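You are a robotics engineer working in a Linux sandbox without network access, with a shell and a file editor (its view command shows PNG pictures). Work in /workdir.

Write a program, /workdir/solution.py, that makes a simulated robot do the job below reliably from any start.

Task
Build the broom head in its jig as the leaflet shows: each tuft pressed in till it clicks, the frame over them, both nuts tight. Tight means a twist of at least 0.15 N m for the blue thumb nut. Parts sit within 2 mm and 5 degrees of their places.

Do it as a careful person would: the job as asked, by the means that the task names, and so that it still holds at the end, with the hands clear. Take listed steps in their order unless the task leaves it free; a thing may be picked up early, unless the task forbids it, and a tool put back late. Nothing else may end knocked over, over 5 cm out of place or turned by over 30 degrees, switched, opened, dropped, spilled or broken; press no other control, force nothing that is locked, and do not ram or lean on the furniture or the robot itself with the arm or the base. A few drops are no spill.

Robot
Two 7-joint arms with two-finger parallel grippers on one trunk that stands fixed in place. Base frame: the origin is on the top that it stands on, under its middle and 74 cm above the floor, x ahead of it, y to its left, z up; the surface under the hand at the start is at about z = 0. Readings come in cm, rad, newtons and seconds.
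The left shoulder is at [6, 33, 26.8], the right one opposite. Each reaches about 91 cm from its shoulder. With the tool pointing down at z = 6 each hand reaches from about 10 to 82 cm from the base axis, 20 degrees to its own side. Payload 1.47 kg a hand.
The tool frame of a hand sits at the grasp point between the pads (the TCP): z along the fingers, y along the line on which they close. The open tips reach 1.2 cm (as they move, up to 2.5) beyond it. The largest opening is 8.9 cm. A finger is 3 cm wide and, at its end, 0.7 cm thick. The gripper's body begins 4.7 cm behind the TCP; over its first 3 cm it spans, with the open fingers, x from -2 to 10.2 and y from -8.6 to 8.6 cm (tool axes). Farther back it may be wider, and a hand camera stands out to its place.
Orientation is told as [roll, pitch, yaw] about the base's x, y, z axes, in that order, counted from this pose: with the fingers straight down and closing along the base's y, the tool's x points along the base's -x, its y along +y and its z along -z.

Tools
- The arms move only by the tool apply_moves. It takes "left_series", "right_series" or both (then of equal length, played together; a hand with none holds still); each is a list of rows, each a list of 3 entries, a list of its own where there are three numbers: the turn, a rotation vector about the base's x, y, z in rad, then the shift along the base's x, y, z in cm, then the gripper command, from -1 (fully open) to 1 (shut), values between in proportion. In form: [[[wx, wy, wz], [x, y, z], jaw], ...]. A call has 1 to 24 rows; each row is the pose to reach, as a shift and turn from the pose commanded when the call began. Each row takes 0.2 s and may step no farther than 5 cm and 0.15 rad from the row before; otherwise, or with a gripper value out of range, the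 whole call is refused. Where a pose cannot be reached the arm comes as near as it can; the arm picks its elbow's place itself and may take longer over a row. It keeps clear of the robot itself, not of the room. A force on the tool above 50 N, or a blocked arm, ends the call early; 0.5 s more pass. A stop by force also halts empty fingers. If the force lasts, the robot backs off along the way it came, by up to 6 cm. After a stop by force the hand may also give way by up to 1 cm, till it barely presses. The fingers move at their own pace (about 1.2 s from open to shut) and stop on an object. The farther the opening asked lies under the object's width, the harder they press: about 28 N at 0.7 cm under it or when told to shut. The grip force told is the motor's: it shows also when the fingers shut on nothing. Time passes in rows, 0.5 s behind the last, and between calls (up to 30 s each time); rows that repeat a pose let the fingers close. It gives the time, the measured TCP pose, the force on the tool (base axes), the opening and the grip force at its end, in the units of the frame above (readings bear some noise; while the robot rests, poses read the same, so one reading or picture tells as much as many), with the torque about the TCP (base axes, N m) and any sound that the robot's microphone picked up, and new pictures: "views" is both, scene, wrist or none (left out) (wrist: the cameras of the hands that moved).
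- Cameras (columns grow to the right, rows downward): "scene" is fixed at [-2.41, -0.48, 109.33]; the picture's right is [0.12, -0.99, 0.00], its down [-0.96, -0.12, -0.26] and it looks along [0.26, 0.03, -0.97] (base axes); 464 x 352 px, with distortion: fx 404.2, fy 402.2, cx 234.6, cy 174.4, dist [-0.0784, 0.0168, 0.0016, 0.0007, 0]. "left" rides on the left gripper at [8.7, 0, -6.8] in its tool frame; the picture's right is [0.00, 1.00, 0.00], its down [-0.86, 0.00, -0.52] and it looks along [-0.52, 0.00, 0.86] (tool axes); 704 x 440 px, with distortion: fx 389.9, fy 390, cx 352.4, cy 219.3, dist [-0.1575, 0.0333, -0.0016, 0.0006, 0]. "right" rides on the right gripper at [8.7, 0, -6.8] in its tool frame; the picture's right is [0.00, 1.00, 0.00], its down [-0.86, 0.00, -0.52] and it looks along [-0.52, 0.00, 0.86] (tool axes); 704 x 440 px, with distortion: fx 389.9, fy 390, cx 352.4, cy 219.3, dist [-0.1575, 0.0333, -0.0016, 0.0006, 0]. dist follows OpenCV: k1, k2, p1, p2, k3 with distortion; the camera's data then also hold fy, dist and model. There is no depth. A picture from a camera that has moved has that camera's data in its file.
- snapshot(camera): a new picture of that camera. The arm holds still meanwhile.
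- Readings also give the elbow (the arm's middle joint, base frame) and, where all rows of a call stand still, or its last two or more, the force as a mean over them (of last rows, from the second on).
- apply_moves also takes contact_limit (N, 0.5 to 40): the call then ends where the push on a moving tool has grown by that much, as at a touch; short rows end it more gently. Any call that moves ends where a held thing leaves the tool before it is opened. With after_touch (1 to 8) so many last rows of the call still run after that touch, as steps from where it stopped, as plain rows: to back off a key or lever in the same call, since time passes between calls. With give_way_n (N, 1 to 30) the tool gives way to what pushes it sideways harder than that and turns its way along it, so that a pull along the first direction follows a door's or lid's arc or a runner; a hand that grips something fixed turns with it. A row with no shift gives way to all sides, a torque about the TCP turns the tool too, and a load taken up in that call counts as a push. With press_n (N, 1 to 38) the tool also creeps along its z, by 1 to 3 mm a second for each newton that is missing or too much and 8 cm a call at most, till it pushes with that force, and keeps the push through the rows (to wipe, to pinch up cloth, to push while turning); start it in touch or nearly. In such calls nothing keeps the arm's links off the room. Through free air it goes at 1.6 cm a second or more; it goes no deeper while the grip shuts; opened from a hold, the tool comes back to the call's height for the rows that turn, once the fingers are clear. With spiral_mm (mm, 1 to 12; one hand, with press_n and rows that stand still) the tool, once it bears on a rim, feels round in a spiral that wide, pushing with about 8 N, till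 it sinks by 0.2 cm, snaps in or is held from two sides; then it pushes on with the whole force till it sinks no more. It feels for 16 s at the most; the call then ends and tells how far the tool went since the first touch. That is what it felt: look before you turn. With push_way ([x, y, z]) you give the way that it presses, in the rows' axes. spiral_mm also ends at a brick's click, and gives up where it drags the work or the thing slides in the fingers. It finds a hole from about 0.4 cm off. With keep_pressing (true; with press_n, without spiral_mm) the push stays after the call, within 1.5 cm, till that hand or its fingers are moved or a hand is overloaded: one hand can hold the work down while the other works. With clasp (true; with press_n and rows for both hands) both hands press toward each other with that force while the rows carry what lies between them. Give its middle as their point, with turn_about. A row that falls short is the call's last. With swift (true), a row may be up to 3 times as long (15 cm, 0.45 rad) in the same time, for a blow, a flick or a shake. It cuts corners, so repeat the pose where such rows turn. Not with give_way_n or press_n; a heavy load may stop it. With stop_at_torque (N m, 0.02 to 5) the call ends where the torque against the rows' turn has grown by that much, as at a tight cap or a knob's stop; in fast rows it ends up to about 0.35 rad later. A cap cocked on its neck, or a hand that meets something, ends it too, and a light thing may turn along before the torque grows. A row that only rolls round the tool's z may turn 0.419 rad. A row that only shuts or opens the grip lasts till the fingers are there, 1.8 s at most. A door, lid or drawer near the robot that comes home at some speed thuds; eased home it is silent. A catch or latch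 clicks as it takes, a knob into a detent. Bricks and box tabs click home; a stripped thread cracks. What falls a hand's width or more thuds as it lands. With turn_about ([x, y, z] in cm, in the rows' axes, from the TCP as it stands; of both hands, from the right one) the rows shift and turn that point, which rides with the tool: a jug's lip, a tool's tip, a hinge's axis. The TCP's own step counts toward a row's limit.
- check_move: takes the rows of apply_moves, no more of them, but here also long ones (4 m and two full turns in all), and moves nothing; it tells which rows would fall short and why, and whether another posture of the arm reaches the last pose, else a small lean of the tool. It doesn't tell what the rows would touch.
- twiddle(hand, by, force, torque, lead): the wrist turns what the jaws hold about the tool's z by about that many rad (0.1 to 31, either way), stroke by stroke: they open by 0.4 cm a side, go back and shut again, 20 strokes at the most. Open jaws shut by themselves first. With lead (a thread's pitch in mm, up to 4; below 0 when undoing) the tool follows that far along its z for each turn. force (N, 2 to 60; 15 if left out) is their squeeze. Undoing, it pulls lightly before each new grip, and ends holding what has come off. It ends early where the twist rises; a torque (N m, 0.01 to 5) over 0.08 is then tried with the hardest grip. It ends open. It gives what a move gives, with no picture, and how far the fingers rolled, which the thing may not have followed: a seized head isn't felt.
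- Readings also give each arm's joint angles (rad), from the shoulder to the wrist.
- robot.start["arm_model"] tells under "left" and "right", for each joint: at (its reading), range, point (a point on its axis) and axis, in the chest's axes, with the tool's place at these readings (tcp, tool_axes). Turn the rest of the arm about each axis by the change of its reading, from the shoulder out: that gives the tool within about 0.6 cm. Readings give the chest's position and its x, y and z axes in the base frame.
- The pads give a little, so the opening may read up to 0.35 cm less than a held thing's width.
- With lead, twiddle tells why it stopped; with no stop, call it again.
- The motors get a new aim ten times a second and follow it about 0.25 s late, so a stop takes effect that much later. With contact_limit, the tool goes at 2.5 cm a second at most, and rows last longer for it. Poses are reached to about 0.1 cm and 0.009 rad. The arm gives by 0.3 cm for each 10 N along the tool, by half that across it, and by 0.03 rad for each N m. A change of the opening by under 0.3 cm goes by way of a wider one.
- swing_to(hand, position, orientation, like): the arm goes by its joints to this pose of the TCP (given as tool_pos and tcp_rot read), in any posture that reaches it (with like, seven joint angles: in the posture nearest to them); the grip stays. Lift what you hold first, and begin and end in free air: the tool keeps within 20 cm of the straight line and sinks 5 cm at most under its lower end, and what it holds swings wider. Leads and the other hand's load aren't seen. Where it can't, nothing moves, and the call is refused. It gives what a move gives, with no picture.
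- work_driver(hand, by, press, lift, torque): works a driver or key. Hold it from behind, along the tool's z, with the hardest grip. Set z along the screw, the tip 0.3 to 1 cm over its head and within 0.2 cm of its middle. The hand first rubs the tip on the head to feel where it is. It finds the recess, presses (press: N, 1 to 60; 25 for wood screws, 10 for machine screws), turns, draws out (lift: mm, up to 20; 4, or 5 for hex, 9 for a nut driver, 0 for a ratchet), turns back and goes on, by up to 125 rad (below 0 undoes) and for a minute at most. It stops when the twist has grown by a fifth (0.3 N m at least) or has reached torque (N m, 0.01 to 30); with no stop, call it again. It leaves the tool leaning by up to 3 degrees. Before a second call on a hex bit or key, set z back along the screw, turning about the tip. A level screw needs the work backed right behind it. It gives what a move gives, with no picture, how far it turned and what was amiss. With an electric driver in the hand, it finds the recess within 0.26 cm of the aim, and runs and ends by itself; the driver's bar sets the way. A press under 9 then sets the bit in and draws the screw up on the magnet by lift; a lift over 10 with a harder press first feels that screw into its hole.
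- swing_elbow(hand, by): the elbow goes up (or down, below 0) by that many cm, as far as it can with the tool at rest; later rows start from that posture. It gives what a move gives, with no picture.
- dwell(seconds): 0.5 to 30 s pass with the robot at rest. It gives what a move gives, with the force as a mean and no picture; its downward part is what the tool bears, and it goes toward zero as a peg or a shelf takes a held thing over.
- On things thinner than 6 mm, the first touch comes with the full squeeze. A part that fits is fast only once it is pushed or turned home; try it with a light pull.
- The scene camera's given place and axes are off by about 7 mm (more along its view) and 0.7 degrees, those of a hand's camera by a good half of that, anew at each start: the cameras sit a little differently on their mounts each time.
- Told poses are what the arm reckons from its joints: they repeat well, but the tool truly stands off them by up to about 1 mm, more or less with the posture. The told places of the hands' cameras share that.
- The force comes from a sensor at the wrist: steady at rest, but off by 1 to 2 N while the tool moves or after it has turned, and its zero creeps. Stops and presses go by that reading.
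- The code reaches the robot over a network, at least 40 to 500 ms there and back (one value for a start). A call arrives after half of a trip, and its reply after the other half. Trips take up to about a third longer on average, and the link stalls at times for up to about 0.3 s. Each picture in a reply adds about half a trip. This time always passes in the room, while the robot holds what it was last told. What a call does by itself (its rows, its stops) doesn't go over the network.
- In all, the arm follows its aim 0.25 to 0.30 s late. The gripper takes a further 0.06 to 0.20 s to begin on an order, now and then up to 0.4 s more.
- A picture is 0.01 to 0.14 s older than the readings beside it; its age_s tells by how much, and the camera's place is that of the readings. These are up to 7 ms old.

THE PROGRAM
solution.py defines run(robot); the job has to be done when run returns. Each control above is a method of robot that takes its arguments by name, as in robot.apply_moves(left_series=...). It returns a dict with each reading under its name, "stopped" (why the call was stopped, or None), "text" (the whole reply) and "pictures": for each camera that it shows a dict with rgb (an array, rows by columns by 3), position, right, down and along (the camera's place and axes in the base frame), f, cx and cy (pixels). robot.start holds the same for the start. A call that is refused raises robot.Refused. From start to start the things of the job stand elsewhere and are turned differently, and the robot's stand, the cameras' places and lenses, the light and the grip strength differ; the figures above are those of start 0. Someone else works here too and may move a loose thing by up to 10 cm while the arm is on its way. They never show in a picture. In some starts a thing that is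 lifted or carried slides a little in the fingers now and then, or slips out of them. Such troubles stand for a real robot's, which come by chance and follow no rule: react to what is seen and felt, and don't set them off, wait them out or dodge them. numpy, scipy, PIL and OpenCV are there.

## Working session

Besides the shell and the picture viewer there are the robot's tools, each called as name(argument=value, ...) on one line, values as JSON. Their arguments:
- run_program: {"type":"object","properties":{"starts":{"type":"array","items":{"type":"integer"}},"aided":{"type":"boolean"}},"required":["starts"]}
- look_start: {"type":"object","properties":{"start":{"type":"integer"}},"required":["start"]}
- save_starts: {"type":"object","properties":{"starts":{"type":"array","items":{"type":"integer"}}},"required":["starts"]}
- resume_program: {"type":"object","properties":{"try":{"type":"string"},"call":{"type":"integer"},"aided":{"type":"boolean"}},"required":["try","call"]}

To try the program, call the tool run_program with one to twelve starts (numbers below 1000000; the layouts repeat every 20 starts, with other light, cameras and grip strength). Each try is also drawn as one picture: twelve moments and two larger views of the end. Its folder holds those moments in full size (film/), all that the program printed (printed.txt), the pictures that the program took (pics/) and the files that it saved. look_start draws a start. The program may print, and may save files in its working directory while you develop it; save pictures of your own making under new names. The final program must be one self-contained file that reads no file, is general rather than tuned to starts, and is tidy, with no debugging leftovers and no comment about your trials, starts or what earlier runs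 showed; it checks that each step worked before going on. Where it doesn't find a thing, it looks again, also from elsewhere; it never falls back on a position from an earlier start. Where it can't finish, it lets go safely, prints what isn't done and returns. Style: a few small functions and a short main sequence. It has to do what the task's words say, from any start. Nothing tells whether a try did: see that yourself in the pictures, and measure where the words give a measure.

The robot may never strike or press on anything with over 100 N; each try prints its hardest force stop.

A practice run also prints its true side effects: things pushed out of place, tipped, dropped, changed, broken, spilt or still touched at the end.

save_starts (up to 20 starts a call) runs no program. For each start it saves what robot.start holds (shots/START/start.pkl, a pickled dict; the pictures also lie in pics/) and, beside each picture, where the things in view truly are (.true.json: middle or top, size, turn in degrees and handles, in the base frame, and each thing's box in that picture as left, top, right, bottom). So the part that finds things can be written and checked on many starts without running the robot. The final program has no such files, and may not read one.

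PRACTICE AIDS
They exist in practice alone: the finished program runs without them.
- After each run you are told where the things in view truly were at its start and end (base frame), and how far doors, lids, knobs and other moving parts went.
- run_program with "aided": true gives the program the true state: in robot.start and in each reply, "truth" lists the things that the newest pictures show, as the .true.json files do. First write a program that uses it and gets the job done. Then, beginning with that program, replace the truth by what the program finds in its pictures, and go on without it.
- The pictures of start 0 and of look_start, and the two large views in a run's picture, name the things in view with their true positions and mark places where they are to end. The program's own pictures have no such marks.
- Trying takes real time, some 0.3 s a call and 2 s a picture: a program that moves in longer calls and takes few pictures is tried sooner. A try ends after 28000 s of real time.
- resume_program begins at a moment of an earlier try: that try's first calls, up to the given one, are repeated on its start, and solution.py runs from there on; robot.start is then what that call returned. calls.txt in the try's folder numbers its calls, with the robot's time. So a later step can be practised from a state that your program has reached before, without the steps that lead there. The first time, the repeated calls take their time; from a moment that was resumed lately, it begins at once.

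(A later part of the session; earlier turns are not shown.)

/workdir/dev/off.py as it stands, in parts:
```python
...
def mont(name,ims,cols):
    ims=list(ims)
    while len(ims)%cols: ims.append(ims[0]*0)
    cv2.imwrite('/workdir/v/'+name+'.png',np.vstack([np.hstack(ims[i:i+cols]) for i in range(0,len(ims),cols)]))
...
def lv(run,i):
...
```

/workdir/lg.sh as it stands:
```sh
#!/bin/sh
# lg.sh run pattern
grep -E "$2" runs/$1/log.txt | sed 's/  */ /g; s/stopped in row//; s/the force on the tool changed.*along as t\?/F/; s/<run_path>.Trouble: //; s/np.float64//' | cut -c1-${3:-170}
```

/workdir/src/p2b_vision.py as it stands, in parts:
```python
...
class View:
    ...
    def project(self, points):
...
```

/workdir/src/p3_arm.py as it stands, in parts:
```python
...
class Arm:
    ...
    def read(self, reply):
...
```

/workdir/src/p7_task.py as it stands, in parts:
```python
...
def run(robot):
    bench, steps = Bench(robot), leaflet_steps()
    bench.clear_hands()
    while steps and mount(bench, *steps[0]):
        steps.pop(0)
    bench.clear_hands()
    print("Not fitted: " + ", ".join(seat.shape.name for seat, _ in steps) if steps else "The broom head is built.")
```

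```bash
cd /workdir; ls -d runs/014*; for s in 43 44 46 48 49 52 51; do ls runs/014_start$s 2>/dev/null | wc -l; tail -1 runs/014_start$s/log.txt 2>/dev/null | cut -c1-150; done; dmesg 2>/dev/null | tail -5; free -m; ./lg.sh 014_start40 "." 150 | grep -v '\*' | sed -n '/MOUNT 8/,$p' | awk '/stroke/{n++; if(n%6)next}1' | head -70
```

```text
runs/014_start40
runs/014_start43
runs/014_start44
runs/014_start45
runs/014_start46
runs/014_start48
runs/014_start49
runs/014_start51
runs/014_start52
runs/014_start53
runs/014_start54
runs/014_start57
22
   6      9 MOUNT 0 yellow tuft [ 0.  -1.3 11.2]
20
   6     10 MOUNT 0 yellow tuft [ 0.  -1.3 11.2]
20
   6      8 MOUNT 0 yellow tuft [ 0.  -1.3 11.2]
21
   6      8 MOUNT 0 yellow tuft [ 0.  -1.3 11.2]
21
   6      9 MOUNT 0 yellow tuft [ 0.  -1.3 11.2]
21
   6      8 MOUNT 0 yellow tuft [ 0.  -1.3 11.2]
21
   6      8 MOUNT 0 yellow tuft [ 0.  -1.3 11.2]
               total        used        free      shared  buff/cache   available
Mem:            3984         357        3050          13         816        3626
Swap:              0           0           0
 553 949 MOUNT 8 clamp frame [0. 0. 8.9]
 616 1041 head 0.76 [-0.14 0.01] -0.03 err [-0.11 -0.03 -
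 616 1041 SURVEY v78-92 block [39.39 5.07] err [-0.11 -0.03 -6.7 ] tilt 0/0 dyaw -0 loose 3 mounted 8
 616 1041 take left clamp frame [29.92 5.03 3.4 ] tilt 0 tool 0 effort 5.0 room 0.9
 629 1086 taken v93 [0.93] w 4.6 err [0.03 0.03 0.03] tilt 0/0 dyaw -0
 634 1094 hold v94 0.88 0.89 1 d [-0.01 0.05 0.04] [-0. -0.2 -0.1] err [-0.01 -0.03 -0.01] tilt 0/0 dyaw 0
 639 1099 hold v95 0.93 0.93 1 d [ 0. 0.01 -0.02] [-0. 0. 0.] err [-0.03 -0.03 -0.03] tilt 0/0 dyaw 0
 643 1107 touch (1.15, 4) z 16.70>15.57 xy [ 0.04 -0.01] F [-0.1 0.3 -0.5] err [-0.08 0.04 -0.03] tilt 0/0 dyaw 0
 648 1112 hold v96 0.75 0.78 1 d [-0. -0.02 0.03] [ 0. -0.1 0.1] err [-0.09 0. 0.02] tilt 0/0 dyaw 0
 652 1120 touch (1.15, 4) z 12.14>11.08 xy [-0.04 -0.04] F [ 0.2 0. -0.5] err [-0.02 -0.02 -0.02] tilt 0/0 dyaw 0
 653 1125 . l None  18 (left hand): F [39.46, 5.04, 10.94] [0.0, -0.2, 0.6]
 653 1125 touch ((2.6825199851462784), 6) z 11.08>8.89 xy [ 0.04 -0.04] F [ 0. -0.2 0.6] err [-0.08 0.04 -0.01] tilt 0/0 dyaw 0
 655 1128 -> True err [-0.11 0.07 0. ] tilt 0/0 dyaw -0 tw [0.0, 0.03]
 655 1128 MOUNT 9 thumb nut [ 0. 14.2 10.5]
 655 1128 take right thumb nut [ 50.58 -17.74 1. ] tilt 0 tool 0 effort 3.5 room 1.8
 669 1154 taken v97 [0.82] w 2.54 err [-0.06 0.04 -0.02] tilt 0/0 dyaw -12
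 674 1161 hold v98 0.39 0.39 1 d [ 0.04 -0.05 0.05] [ 0. 0. -0.] err [-0.08 -0.06 -0.04] tilt 0/0 dyaw -13
 674 1161 head 0.8 [-0.01 0. ] -0.02 err [-0.12 -0.03 -
 679 1167 hold v99 0.39 0.39 1 d [-0.03 0.01 -0. ] [ 0. -0.2 -0. ] err [-0.03 -0.05 -0.07] tilt 1/0 dyaw -13
 679 1167 head 0.72 [-0.02 0. ] -0.02 err [-0.14 -0.03 -
 683 1174 . r None  11 (right hand): F[39.42, 19.24, 13.55] [0.0, -0.4, -0.4]
 683 1174 touch (1.15, 4) z 12.59>11.75 xy [0.09 0.05] F [ 0. -0.4 -0.4] err [-0.02 -0.04 -0.05] tilt 0/0 dyaw -13
 689 1181 hold v100 0.25 0.42 2 d [-0.02 -0.03 0.3 ] [ 0. -0.1 0. ] err [-0.08 -0.03 -0.15] tilt 1/0 dyaw -13
 689 1181 head 0.66 [0.01 0. ] 0.08 err [-0.13 -0.03 -
 693 1189 . r None  12 (right hand): F[39.44, 19.25, 13.56] [0.0, 0.0, 0.1]
 693 1189 touch (1.15, 4) z 12.54>11.71 xy [-0.07 0. ] F [0. 0. 0.1] err [-0.03 -0.05 -0.09] tilt 0/0 dyaw -13
 699 1195 hold v101 0.28 0.39 2 d [0. 0. 0.29] [ 0. -0.1 0. ] err [-0.1 -0.13 -0.11] tilt 1/0 dyaw -12
 699 1195 head 0.73 [0. 0.] 0.14 err [-0.12 -0.03 -
 703 1202 . r None  11 (right hand): F[39.46, 19.47, 13.82] [-0.1, 0.2, 0.7]
 703 1202 touch (1.15, 4) z 12.52>11.97 xy [ 0. -0.03] F [-0.1 0.2 0.7] err [-0.01 -0.12 -0.13] tilt 1/0 dyaw -13
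 709 1208 hold v102 0.41 0.41 1 d [ 0. 0.03 -0. ] [-0. -0. 0.] err [-0.03 -0.1 -0.05] tilt 1/0 dyaw -13
 709 1208 head 0.7 [0. 0.] 0.11 err [-0.12 -0.03 -
 713 1216 touch (1.15, 4) z 12.46>11.33 xy [ 0.08 -0.01] F [ 0.4 0.5 -0.2] err [-0. -0.07 -0.07] tilt 0/0 dyaw -13
 733 1255 stroke tw 0.02 F [1.6 1.4 2.5] w 2.5 j7 0.18 err [-0.05 0.17 -0.6 ] tilt 0/0 dyaw -15
 757 1300 stroke tw 0.00 F [1.6 0.5 2.2] w 2.5 j7 0.17 err [-0.05 0.17 -0.5 ] tilt 0/0 dyaw -15
 781 1346 stroke tw 0.02 F [-0.8 -0.1 3. ] w 2.46 j7 0.18 err [-0.05 0.17 -0.3 ] tilt 0/0 dyaw -20
 805 1392 stroke tw -0.02 F [1.5 1.4 0.7] w 2.42 j7 0.18 err [-0.05 0.17 -0.1 ] tilt 0/0 dyaw -21
 817 1413 . r None  4 (right hand): the torque grew by the amount asked; the commanded pose is now the measured one [39.38, 19.17, 12.23] [0.0, -0.2, 
 824 1422 -> True err [-0.05 0.17 0. ] tilt 0/0 dyaw 17 tw [-0.01, 0.0]
 824 1422 MOUNT 10 thumb nut [ 0. -14.2 10.5]
 824 1422 take left thumb nut [43.51 22.97 1.17] tilt 89 tool 15 effort 9.4 room 1.8
 838 1454 taken v103 [0.7] w 2.42 err [-0.06 0.04 -0.01] tilt 90/89 dyaw 0
 838 1454 set_down [18. -6.66 1.42]
 843 1464 hold v104 0.36 0.47 2 d [-0.37 0.11 0. ] [-0. 0.1 0. ] err [-0.09 -0.01 -0.04] tilt 148/150 dyaw -0
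 847 1472 . l None  9 (left hand): Fh [18.15, -5.72, 3.59] [0.0, -0.2, 0.6]
 847 1472 touch (1.3, 3) z 2.15>1.50 xy [ 0.01 -0.05] F [ 0. -0.2 0.6] err [-0.16 -0.02 -0. ] tilt 147/150 dyaw -0
 916 1574 head 0.96 [-0.11 -0.18] 0.16 err [-0.13 -0.01 -
 916 1574 SURVEY v105-120 block [39.27 4.89] err [-0.13 -0.01 -6.7 ] tilt 0/0 dyaw 0 loose 1 mounted 10
 916 1574 take right thumb nut [18.09 -5.9 1. ] tilt 0 tool 0 effort 2.6 room 1.8
 927 1606 taken v121 [0.72] w 2.42 err [-0.05 0. 0. ] tilt 180/0 dyaw -45
 932 1613 hold v122 0.37 0.59 2 d [-0.05 0.02 0.1 ] [ 0. -4.5 -0. ] err [-0.01 0.03 -0.06] tilt 179/4 dyaw -45
 932 1613 head 0.78 [0.01 0. ] 0.18 err [-0.12 -0.01 -
 937 1619 hold v123 0.44 0.44 1 d [-0.01 0.01 0. ] [ 0. -0. -0.] err [-0.01 0.08 -0.16] tilt 175/0 dyaw -45
 937 1619 head 0.58 [-0.01 -0. ] 0.23 err [-0.13 -0.01 -
 941 1626 . r None  10 (right hand): F[39.4, -9.14, 13.76] [0.2, 1.2, 0.3]
 941 1626 touch (1.15, 4) z 12.41>11.91 xy [0.07 0.1 ] F [0.2 1.2 0.3] err [-0.02 0.08 -0.09] tilt 175/0 dyaw -45
 947 1632 hold v124 0.51 0.53 1 d [0.03 0.01 0.03] [ 0. -0.1 -0. ] err [-0.07 -0.03 0. ] tilt 175/0 dyaw -45
 947 1632 head 0.49 [0.02 0. ] 0.20 err [-0.11 -0.01 -
 951 1640 touch (1.15, 4) z 12.58>11.37 xy [-0.05 0.12] F [0.1 2.5 0.2] err [-0.05 0.06 -0.03] tilt 175/0 dyaw -45
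 963 1662 stroke tw 0.01 F [-0.7 -0.5 2.5] w 2.5 j7 2.87 err [-0.06 -0.11 0. ] tilt 180/0 dyaw 33
 987 1709 stroke tw 0.00 F [ 0.4 -0.6 2.3] w 2.42 j7 2.86 err [-0.06 -0.01 0. ] tilt 180/0 dyaw -5
1011 1754 stroke tw 0.01 F [ 0.1 -0.7 2.7] w 2.61 j7 2.85 err [-0.06 -0.11 0. ] tilt 180/0 dyaw -29
1035 1801 stroke tw 0.00 F [0.9 0.1 1.6] w 2.5 j7 2.85 err [-0.16 -0.11 0. ] tilt 180/0 dyaw 34
1059 1846 stroke tw 0.00 F [ 0.6 0.1 -0.6] w 2.54 j7 2.85 err [-0.06 -0.11 0. ] tilt 180/0 dyaw 2
1083 1891 stroke tw -0.01 F [ 0.4 -0.5 1.7] w 2.61 j7 2.85 err [-0.06 -0.11 0. ] tilt 180/0 dyaw -34
1107 1937 stroke tw -0.02 F [ 0. -0.2 1.8] w 2.5 j7 2.84 err [-0.16 -0.11 0. ] tilt 180/0 dyaw 33
1119 1959 TROUBLE v124 [0.49] it does not get tight ['mount', 'screw']
1190 2067 head 0.8 [-0.02 0.03] 0.08 err [-0.13 0.02 -
1190 2067 SURVEY v125-140 block [39.27 4.92] err [-0.13 0.02 -6.7 ] tilt 0/0 dyaw 0 loose 1 mounted 10
1190 2067 take right thumb nut [39.27 -9.26 10.51] tilt 0 tool 0 effort 3.1 room 1.8
```

```bash
cd /workdir; for s in 53 57 45 54; do echo == $s; ./lg.sh 014_start$s "take.*nut|taken|TROUBLE" 130 | sed -n '/nut/,$p' | head -14; done; cat > dev/t16.py <<'EOF'
exec(open('/workdir/dev/off.py').read())
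ims=[]
for a in sys.argv[3:]:
    r,i=a.split(':'); v=lv(r,int(i)); c=v.project(v.part.place)
    S=int(sys.argv[1])
    im=cv2.getRectSubPix(v.picture['rgb'][:,:,::-1].copy(),(S,S),tuple(map(float,c)))
    ims.append(cv2.resize(im,(330,330),interpolation=cv2.INTER_CUBIC)[::-1,::-1])
mont('a',ims,int(sys.argv[2]))
EOF
python3 dev/t16.py 110 3 014_start40:97 014_start40:98 014_start40:103 014_start40:121 014_start40:122 014_start40:104; rm /tmp/bench1.pkl; /usr/bin/time -v python3 dev/t9.py 1 2>&1 | grep -E "Maximum res|Elapsed"
```

```text
== 53
 888 1626 take right thumb nut [ 35.1 -37.04 1.9 ] tilt 0 tool 0 effort 4.8 room 0.9
 900 1650 taken v145 [0.86] w 2.59 err [ 0.11 -0.04 -0.08] tilt 0/0 dyaw 27
 910 1664 TROUBLE v147 [0.29] the broom head is not where it was ['mount', 'screw', 'offer', 'feel_past', 'line_up', 'track_head']
 990 1794 take right thumb nut [ 46.71 -24.73 1. ] tilt 0 tool 0 effort 3.2 room 1.8
1001 1829 taken v165 [0.87] w 2.56 err [ 0.01 0.02 -0.05] tilt 0/0 dyaw -31
1132 2064 take left thumb nut [41.49 10.02 1.16] tilt 88 tool 15 effort 6.8 room 1.8
1146 2099 taken v168 [0.66] w 2.4 err [ 0.01 0.01 -0.01] tilt 90/88 dyaw 0
1220 2217 take left thumb nut [47.98 20.14 1. ] tilt 0 tool 0 effort 2.5 room 1.8
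1233 2253 taken v185 [0.86] w 2.59 err [ 0.14 -0.07 -0.06] tilt 180/0 dyaw 25
1407 2583 TROUBLE v187 [0.72] it does not get tight ['mount', 'screw']
1476 2682 take right thumb nut [ 34.52 -24.25 10.51] tilt 0 tool 0 effort 3.3 room 1.8
1487 2713 taken v204 [0.76] w 2.52 err [ 0.02 -0.07 -0.06] tilt 180/0 dyaw 32
1647 3025 TROUBLE v204 [0.76] it does not get tight ['mount', 'screw']
1714 3128 take right thumb nut [ 34.51 -24.36 10.46] tilt 0 tool 0 effort 3.4 room 1.8
== 57
 985 1720 take left thumb nut [37. 58.33 1. ] tilt 0 tool 0 effort 2.4 room 1.8
 997 1741 taken v148 [0.87] w 2.51 err [-0. -0.09 -0.03] tilt 0/0 dyaw 31
1017 1771 TROUBLE v151 [0.28] the broom head is not where it was ['mount', 'screw', 'offer', 'feel_past', 'line_up', 'track_head']
1091 1890 take left thumb nut [43.85 56.05 1. ] tilt 0 tool 0 effort 2.8 room 1.8
1104 1922 taken v168 [0.87] w 2.41 err [ 0.04 -0.1 -0.02] tilt 0/0 dyaw 22
1144 1979 TROUBLE v173 [0.27] the broom head is not where it was ['mount', 'screw', 'offer', 'feel_past', 'line_up', 'track_head']
1220 2109 take left thumb nut [46.79 56.16 1. ] tilt 0 tool 0 effort 2.9 room 1.8
1233 2145 taken v191 [0.86] w 2.41 err [ 0.06 -0.04 0.02] tilt 0/0 dyaw -23
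1235 2151 TROUBLE v191 [0.86] the left hand did not get there. stopped (left hand): the held thing left the tool; the commanded po
1303 2258 take right thumb nut [ 41.55 -30.24 1. ] tilt 0 tool 0 effort 2.2 room 1.8
1314 2299 taken v208 [0.87] w 2.61 err [ 0.03 -0.04 0.01] tilt 0/0 dyaw -0
1394 2428 take left thumb nut [ 52.67 -11.35 1. ] tilt 0 tool 0 effort 4.1 room 1.8
1407 2466 taken v226 [0.87] w 2.51 err [ 0.08 0.04 -0.1 ] tilt 0/0 dyaw 13
1409 2471 TROUBLE v226 [0.87] the left hand did not get there. stopped (left hand): the held thing left the tool; the commanded po
== 45
 635 1079 take right thumb nut [ 32.81 -27.61 1.9 ] tilt 0 tool 0 effort 4.2 room 1.8
 647 1104 taken v95 [0.87] w 2.56 err [ 0.09 -0.05 0.06] tilt 0/1 dyaw -33
 657 1117 TROUBLE v97 [0.28] the broom head is not where it was ['mount', 'screw', 'offer', 'feel_past', 'line_up', 'track_head']
 737 1234 take right thumb nut [ 44.12 -49.06 1. ] tilt 0 tool 0 effort 2.2 room 1.8
 748 1271 taken v115 [0.86] w 2.48 err [ 0.02 -0.17 -0.06] tilt 0/0 dyaw 6
 758 1284 TROUBLE v117 [0.28] the broom head is not where it was ['mount', 'screw', 'offer', 'feel_past', 'line_up', 'track_head']
 838 1404 take right thumb nut [ 44.04 -49.12 1. ] tilt 0 tool 0 effort 2.2 room 1.8
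 849 1433 taken v135 [0.81] w 2.39 err [ 0.04 -0.25 -0.07] tilt 0/0 dyaw -0
 981 1650 take left thumb nut [27.62 30.88 1.9 ] tilt 0 tool 8 effort 5.5 room 1.8
 995 1687 taken v138 [0.87] w 2.48 err [-0.07 0.04 -0.05] tilt 0/0 dyaw -38
1073 1801 take right thumb nut [18.06 -2.17 1. ] tilt 0 tool 0 effort 2.3 room 1.8
1084 1832 taken v156 [0.8] w 2.48 err [0.01 0.06 0.01] tilt 0/1 dyaw -39
== 54
1657 3199 take left thumb nut [42.78 46.32 1.9 ] tilt 0 tool 0 effort 2.7 room 1.8
1671 3230 taken v303 [0.84] w 2.4 err [ 0.02 -0. 0. ] tilt 0/0 dyaw 45
1806 3486 take right thumb nut [ 41.51 -29.82 1. ] tilt 0 tool 0 effort 2.2 room 1.8
1820 3515 taken v307 [0.84] w 2.52 err [-0.01 -0.17 0.07] tilt 0/0 dyaw -35
```

View /workdir/v/a.png

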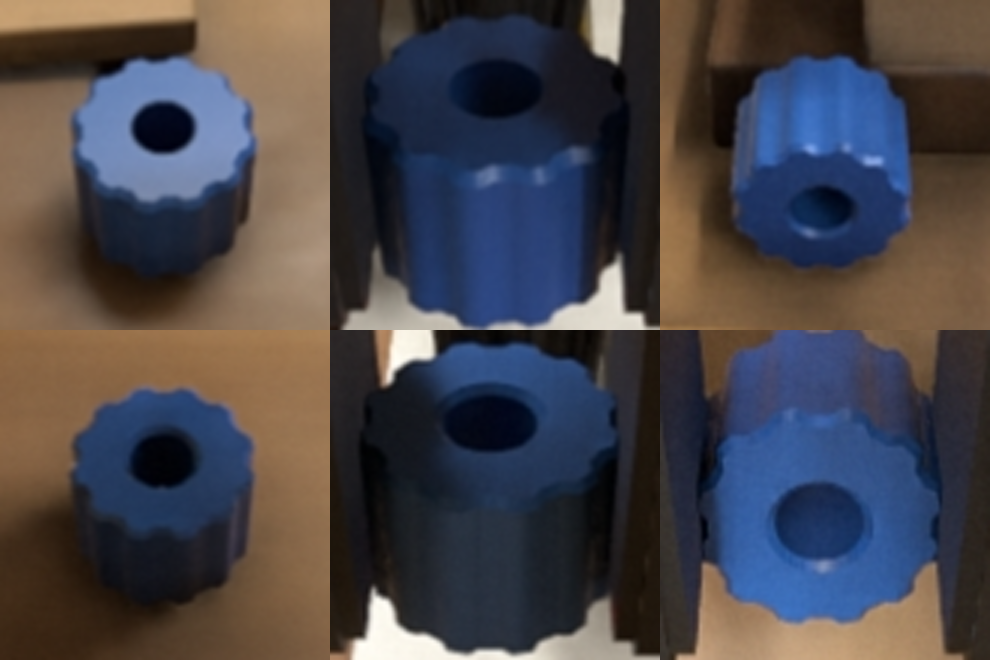

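```bash
cd /workdir && ./lg.sh 014_start54 "take |TROUBLE|set_down|MOUNT|SURVEY|hold.* [23] d" 125 | sed 's/SURVEY.*loose/S/; s/tool/t/; s/effort/e/; s/the . *hand did not get there. stopped//' | grep -v MOUNT | head -75; grep -n -B2 -A1 "left the tool" runs/014_start54/calls.txt | cut -c1-250 | head -12
```

```text
 74 104 S 11 mounted 0
 74 104 take right yellow tuft [ 20.66 -11.55 4.3 ] tilt 0 t 15 e 1.7 room 1.8
 85 152 set_down [ 50.48 -29.03 4.3 ]
 87 160 TROUBLE v17 [0.77] the right hand did not get there. stopped (right hand): the held thing left the t; the commande
 152 262 S 11 mounted 0
 152 262 take left yellow tuft [10.88 14.76 4.3 ] tilt 0 t 30 e 2.2 room 1.8
 165 316 set_down [50.5 50.16 4.3 ]
 235 428 S 11 mounted 0
 235 428 take left yellow tuft [50.48 49.94 4.3 ] tilt 0 t 0 e 1.7 room 1.8
 263 507 take right yellow tuft [ 12.13 -13.6 4.3 ] tilt 0 t 30 e 2.3 room 1.8
 277 543 set_down [ 50.52 -29.03 4.3 ]
 357 679 S 9 mounted 1
 357 679 take right yellow tuft [ 50.63 -29.12 4.3 ] tilt 0 t 0 e 1.3 room 1.8
 370 737 TROUBLE v69 [0.8] the right hand did not get there. stopped (right hand): the held thing left the t; the commande
 435 835 S 10 mounted 1
 435 835 take right yellow tuft [10.66 -4.12 4.3 ] tilt 0 t 38 e 2.7 room 1.8
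 446 886 set_down [ 50.48 -29.04 4.3 ]
 522 1006 S 10 mounted 1
 522 1006 take right yellow tuft [ 50.53 -29.1 4.3 ] tilt 0 t 0 e 1.3 room 1.8
 548 1079 take right yellow tuft [46.69 -1.64 1.14] tilt 91 t 30 e 9.1 room 1.8
 560 1112 set_down [ 50.48 -23.17 4.3 ]
 632 1229 S 9 mounted 2
 632 1229 take right yellow tuft [ 50.48 -23.35 4.3 ] tilt 0 t 0 e 1.4 room 1.8
 651 1282 hold v121 0.46 0.74 2 d [ 0.14 -0.19 -0.56] [ 0.1 0.8 -0. ] err [ 0.05 -0.03 0.26] tilt 1/1 dyaw 0
 668 1310 take left yellow tuft [ 30.49 -10.63 2.5 ] tilt 99 t 38 e 8.4 room 1.8
 682 1347 set_down [50.47 50.22 4.3 ]
 684 1349 TROUBLE v123 [0.73] the left arm refused a move: it found no way there; nothing moved ['mount', 'fetch', 'set_down'
 684 1349 set_down [50.47 50.22 4.3 ]
 752 1456 S 8 mounted 3
 752 1456 take right yellow tuft [19.94 -9.56 1.1 ] tilt 91 t 23 e 6.2 room 1.8
 763 1506 set_down [ 50.45 -29.08 1.26]
 839 1624 S 8 mounted 3
 839 1624 take right yellow tuft [ 50.55 -29.22 1.14] tilt 91 t 30 e 6.4 room 1.8
 850 1674 set_down [ 50.43 -29.07 4.3 ]
 926 1794 S 8 mounted 3
 926 1794 take right yellow tuft [ 50.44 -29.04 4.3 ] tilt 0 t 0 e 1.3 room 1.8
 945 1855 hold v175 0.16 0.79 2 d [0.08 0.13 1.27] [-0. 0.4 0. ] err [-0.02 0.05 0.48] tilt 2/0 dyaw -0
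 952 1870 take left black tuft [29.84 58.04 4.3 ] tilt 0 t 0 e 1.3 room 1.8
 981 1921 take left black tuft [26.99 53.52 5.2 ] tilt 0 t 0 e 1.4 room 1.8
1028 1996 take left black tuft [17.08 36.48 4.3 ] tilt 0 t 38 e 2.9 room 1.8
1040 2027 set_down [50.49 50.13 4.3 ]
1110 2138 S 4 mounted 6
1110 2138 take left black tuft [50.51 50.23 4.3 ] tilt 0 t 0 e 2.1 room 1.8
1130 2197 hold v199 0.26 0.74 2 d [ 0.01 -0.01 -0.63] [-0. 0.1 0. ] err [ 0.02 -0. -0. ] tilt 0/0 dyaw -0
1137 2212 TROUBLE v199 [0.88] none is in sight and in reach ['mount', 'fetch', 'plan_grasp']
1204 2325 S 3 mounted 7
1204 2325 TROUBLE v215 [0.9] none is in sight and in reach ['mount', 'fetch', 'plan_grasp']
1268 2451 S 4 mounted 7
1268 2451 take left black tuft [29.83 33. 2.48] tilt 78 t 16 e 9.5 room 1.8
1281 2506 set_down [47.49 53.13 2.63]
1355 2626 S 4 mounted 7
1355 2626 take left black tuft [47.84 53.43 1.51] tilt 96 t 1 e 3.9 room 1.8
1368 2675 set_down [50.47 50.18 1.72]
1438 2790 S 4 mounted 7
1438 2790 take left black tuft [50.5 50.14 1.48] tilt 96 t 38 e 7.4 room 1.8
1451 2832 set_down [47.51 53.12 4.3 ]
1529 2962 S 4 mounted 7
1529 2962 take left black tuft [47.31 53.28 4.3 ] tilt 0 t 0 e 1.5 room 1.8
1620 3123 S 3 mounted 8
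1620 3123 take right clamp frame [24.93 14.87 3.4 ] tilt 0 t 0 e 5.7 room 0.9
1657 3199 take left thumb nut [42.78 46.32 1.9 ] tilt 0 t 0 e 2.7 room 1.8
1806 3486 take right thumb nut [ 41.51 -29.82 1. ] tilt 0 t 0 e 2.2 room 1.8
```

```bash
cd /workdir && ./lg.sh 014_start57 "." 135 | grep -vE 'stroke| \* | \. ' | sed -n '/MOUNT 8/,/MOUNT 9/p' | sed 's/tilt.*//' | head -42; python3 - <<'EOF'
import subprocess,resource
subprocess.run('rm -f /tmp/bench1.pkl; python3 dev/t9.py 1',shell=True)
print(resource.getrusage(resource.RUSAGE_CHILDREN).ru_maxrss/1e3)
EOF
```

```text
 574 1086 MOUNT 8 clamp frame [0. 0. 8.9]
 641 1188 head 0.66 [0.03 0.02] 0.06 err [ 0.04 -0.06 -
 641 1188 SURVEY v88-103 block [39.54 14.94] err [ 0.04 -0.06 -6.7 ] 
 641 1188 take left clamp frame [30. 16.73 3.4 ] 
 654 1222 taken v104 [0.8] w 4.59 err [-0.02 1.74 0.02] 
 659 1228 hold v105 0.8 0.81 1 d [-0.02 0. 0.09] [ 0. -0.5 0.1] err [ 0.02 1.8 -0.05] 
 664 1234 hold v106 0.93 0.93 1 d [-0. -0.04 0.01] [ 0. -0.1 -0.1] err [ 0.08 1.78 -0.08] 
 668 1242 touch (1.15, 4) z 16.67>15.92 xy [ 0.05 -0.02] F [-0.3 -0.1 -0.2] err [ 0.07 1.82 -0.08] 
 674 1249 hold v107 0.93 0.93 1 d [-0.02 0. -0.03] [-0. -0.6 -0.1] err [-0.03 1.78 -0.09] 
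 678 1258 touch (1.15, 4) z 16.73>15.90 xy [-0.05 0.05] F [ 0.1 0. -0.3] err [-0.01 1.82 0. ] 
 684 1264 hold v108 0.91 0.92 1 d [-0.03 0.04 0.03] [-0. -0.8 -0. ] err [ 0.06 1.88 -0.05] 
 688 1273 touch (1.15, 4) z 16.70>15.95 xy [0.06 0.06] F [-0.3 -0.2 1.2] err [ 0.02 1.87 -0.05] 
 694 1279 hold v109 0.92 0.93 1 d [-0. 0. -0.06] [-0. -0.1 -0. ] err [-0.04 1.85 -0.04] 
 698 1288 touch (1.15, 4) z 16.70>15.88 xy [ 0.07 -0.01] F [-0.1 -0.2 -0.3] err [-0.05 1.79 -0.02] 
 704 1295 hold v110 0.9 0.91 1 d [-0.03 -0.04 -0. ] [-0. -0.7 -0.1] err [ 0.06 1.88 -0.05] 
 708 1303 touch (1.15, 4) z 16.70>15.94 xy [0.04 0.02] F [-0.2 0.1 0.3] err [ 0. 1.82 -0.06] 
 714 1310 hold v111 0.91 0.91 1 d [-0.01 0.01 0. ] [-0. -0.3 0. ] err [ 0.02 1.9 -0.08] 
 718 1317 touch (1.15, 4) z 16.76>15.93 xy [0.04 0.01] F [ 0. 0.1 -0.3] err [ 0.07 1.85 -0.07] 
 724 1324 hold v112 0.9 0.92 1 d [-0.01 0.03 0.02] [-0. -0.3 0. ] err [ 0.03 1.92 -0.01] 
 728 1331 touch (1.15, 4) z 16.71>15.98 xy [ 0.04 -0.01] F [-0.1 -0.2 1.6] err [-0.01 1.93 -0.12] 
 734 1338 hold v113 0.91 0.91 1 d [ 0.01 -0.02 -0.04] [-0. 0. -0.] err [ 0. 1.89 -0.05] 
 738 1346 touch (1.15, 4) z 16.70>16.00 xy [ 0. -0.03] F [ 0.7 -0.1 0.8] err [ 0.05 1.91 -0. ] 
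 744 1352 hold v114 0.91 0.91 1 d [-0.01 -0.01 0.03] [-0. -0.2 0. ] err [-0.04 1.84 -0.12] 
 748 1360 touch (1.15, 4) z 16.64>15.68 xy [ 0.1 -0.01] F [0.1 0.5 3. ] err [ 0.05 1.89 -0.02] 
 753 1366 hold v115 0.1 0.14 1 d [0. 0. 0.] [ 0. -0. 0.] err [ 0.03 2. -1.99] 
 757 1373 touch (1.15, 4) z 12.12>12.15 xy [0.04 0.05] F [0. 0. 0.9] err [ 0.06 2.01 -1.95] 
 763 1380 hold v116 0.02 0.14 3 d [0. 0. 0.] [ 0. -0. 0.] err [ 0.08 1.99 -2.01] 
 767 1386 touch (1.15, 4) z 12.14>12.14 xy [ 0.07 -0.04] F [-0.3 -0.1 0.9] err [ 0.02 1.97 -1.96] 
 773 1393 hold v117 0.07 0.14 1 d [0. 0. 0.] [ 0. -0. 0.] err [ 0.03 1.91 -1.96] 
 777 1399 touch (1.15, 4) z 12.17>12.14 xy [0.03 0. ] F [-0.2 -0.2 0.7] err [ 0.06 1.94 -1.96] 
 783 1406 hold v118 0.0 0.14 3 d [0. 0. 0.] [ 0. -0. 0.] err [ 0.01 1.94 -1.98] 
 787 1413 touch (1.15, 4) z 12.23>12.11 xy [ 0.06 -0.02] F [ 0.3 -0.1 0.6] err [ 0.01 1.92 -1.99] 
 793 1419 hold v119 0.09 0.15 1 d [0. 0. 0.] [ 0. -0. 0.] err [-0. 1.97 -1.93] 
 797 1426 touch (1.15, 4) z 12.17>12.14 xy [0.03 0.01] F [-0.2 0.1 0.2] err [ 0.03 1.91 -1.96] 
 803 1432 hold v120 0.09 0.14 1 d [0. 0. 0.] [ 0. -0. 0.] err [-0.01 1.93 -1.91] 
 807 1439 touch (1.15, 4) z 12.18>12.13 xy [-0. 0.09] F [-0.3 -0.1 0.4] err [ 0. 1.91 -1.97] 
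 813 1445 hold v121 0.06 0.14 1 d [0. 0. 0.] [ 0. -0. 0.] err [ 0.06 1.94 -1.91] 
 817 1452 touch (1.15, 4) z 12.24>12.13 xy [0.01 0. ] F [-0.4 0.3 0.5] err [-0.01 1.98 -1.97] 
 823 1459 hold v122 0.0 0.14 3 d [0. 0. 0.] [ 0. -0. 0.] err [ 0.02 1.93 -1.98] 
 827 1466 touch (1.15, 4) z 12.19>12.15 xy [ 0.06 -0.01] F [0.1 0.3 0.4] err [ 0.08 1.98 -1.95] 
 833 1472 hold v123 0.06 0.14 1 d [0. 0. 0.] [ 0. -0. 0.] err [ 0.04 1.98 -1.92] 
 837 1478 touch (1.15, 4) z 12.21>12.18 xy [0.04 0.02] F [-0.2 -0.1 0.7] err [ 0.08 1.97 -1.92] 
== 1 11 [39.  5.] 30s r1.1 r1.6 r1.6 r1.1 l1.3 l1.5 r1.5 l1.5 l4.9 l2.3 l3.4 
   yellow r [ 29. -39.   4.] tilt 0>0 tool 23>23 cam -0.4 e 1.6 [ 47. -39.   4.] 11s
   black l [22. 25.  4.] tilt 0>0 tool 23>23 cam -0.4 e 2.1 [ 18. -10.   4.] 15s
   black l [22. 41.  4.] tilt 0>0 tool 23>23 cam -0.4 e 2.1 [53. 40.  4.] 11s
518.552
```

```bash
cd /workdir && ./lg.sh 014_start45 "." 140 | grep -vE ' \* ' | sed -n '/^ 849/,/^ 981/p' | awk '/stroke/{n++; if(n%4 && n<19)next}1'| sed 's/dyaw//'; sed -n '968,981p' runs/014_start45/calls.txt | cut -c1-200; for s in 014_start40 014_start45 014_start53 014_start54 014_start57 013_start1 013_start15; do echo $s; ./lg.sh $s "stroke|MOUNT|TROUBLE| -> " | awk '/stroke/{n++;next}{if(n)printf "%d ", n; n=0}END{print ""}'; done
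```

```text
 849 1433 taken v135 [0.81] w 2.39 err [ 0.04 -0.25 -0.07] tilt 0/0  -0
 854 1440 hold v136 0.36 0.36 1 d [ 0.05 -0.03 0.02] [-0. 0. -0.] err [-0.01 -0.12 -0.07] tilt 0/0  0
 854 1440 head 0.66 [0.07 0. ] 0.12 err [ 0.03 -0.13 -
 859 1446 hold v137 0.32 0.32 1 d [0.03 0.01 0.02] [-0. -0.1 -0. ] err [ 0.06 -0.09 -0.16] tilt 1/1  0
 859 1446 head 0.32 [-0. 0.] 0.12 err [ 0.02 -0.13 -
 863 1453 touch (1.15, 4) z 12.47>11.38 xy [0. 0.01] F [0.2 0.2 0.1] err [ 0.02 -0.02 -0.12] tilt 0/0  0
 875 1480 stroke tw 0.06 F [-1.4 0.9 2.8] w 2.39 j7 0.07 err [-0.01 -0.03 -0.7 ] tilt 0/0  -1
 891 1513 stroke tw 0.04 F [-1.1 0.9 0.7] w 2.39 j7 0.09 err [-0.01 -0.03 -0.6 ] tilt 0/0  -1
 907 1544 stroke tw 0.02 F [-0.6 0.6 0.4] w 2.39 j7 0.06 err [-0.01 -0.03 -0.5 ] tilt 0/0  -1
 923 1576 stroke tw 0.05 F [-0.9 0.6 0.5] w 2.39 j7 0.07 err [-0.01 -0.03 -0.3 ] tilt 0/0  -1
 966 1632 . r None  2 (right hand): the torque grew by the amount asked; the commanded pose is now the measured one [39.68, 9.07, 12.08] [-0
 981 1650 -> True err [-0.01 -0.03 -0.3 ] tilt 0/0  36 tw [0.07, 0.01]
968 1634.7 s apply_moves
969 1635.9 s apply_moves
970 1637.0 s apply_moves
971 1638.2 s apply_moves
972 1639.3 s apply_moves
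973 1640.4 s apply_moves
974 1641.6 s apply_moves
975 1642.7 s apply_moves
976 1643.9 s apply_moves
977 1645.0 s apply_moves
978 1646.1 s apply_moves
979 1647.2 s apply_moves
980 1648.7 s apply_moves
981 1650.4 s apply_moves
014_start40
26 42 40 40 40 40 40 40 40 40 40 
014_start45
18 26 
014_start53
26 40 40 40 40 40 40 39 40 40 40 
014_start54
26 32 
014_start57
26 40 40 40 40 40 40 40 40 39 40 
013_start1
26 26 
013_start15
26 26 
```

View /workdir/runs/014_start45/film.png

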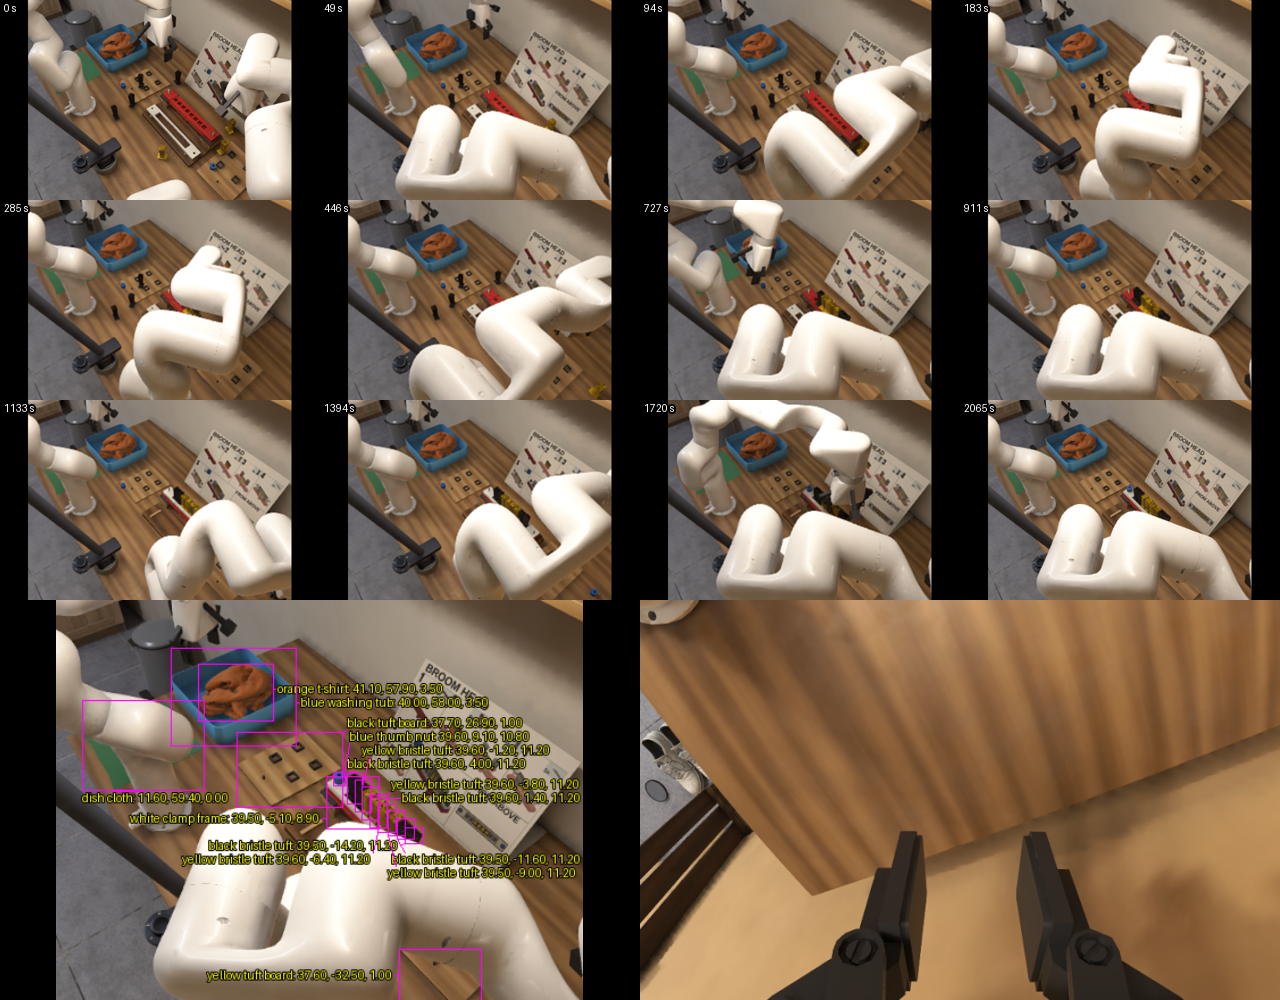

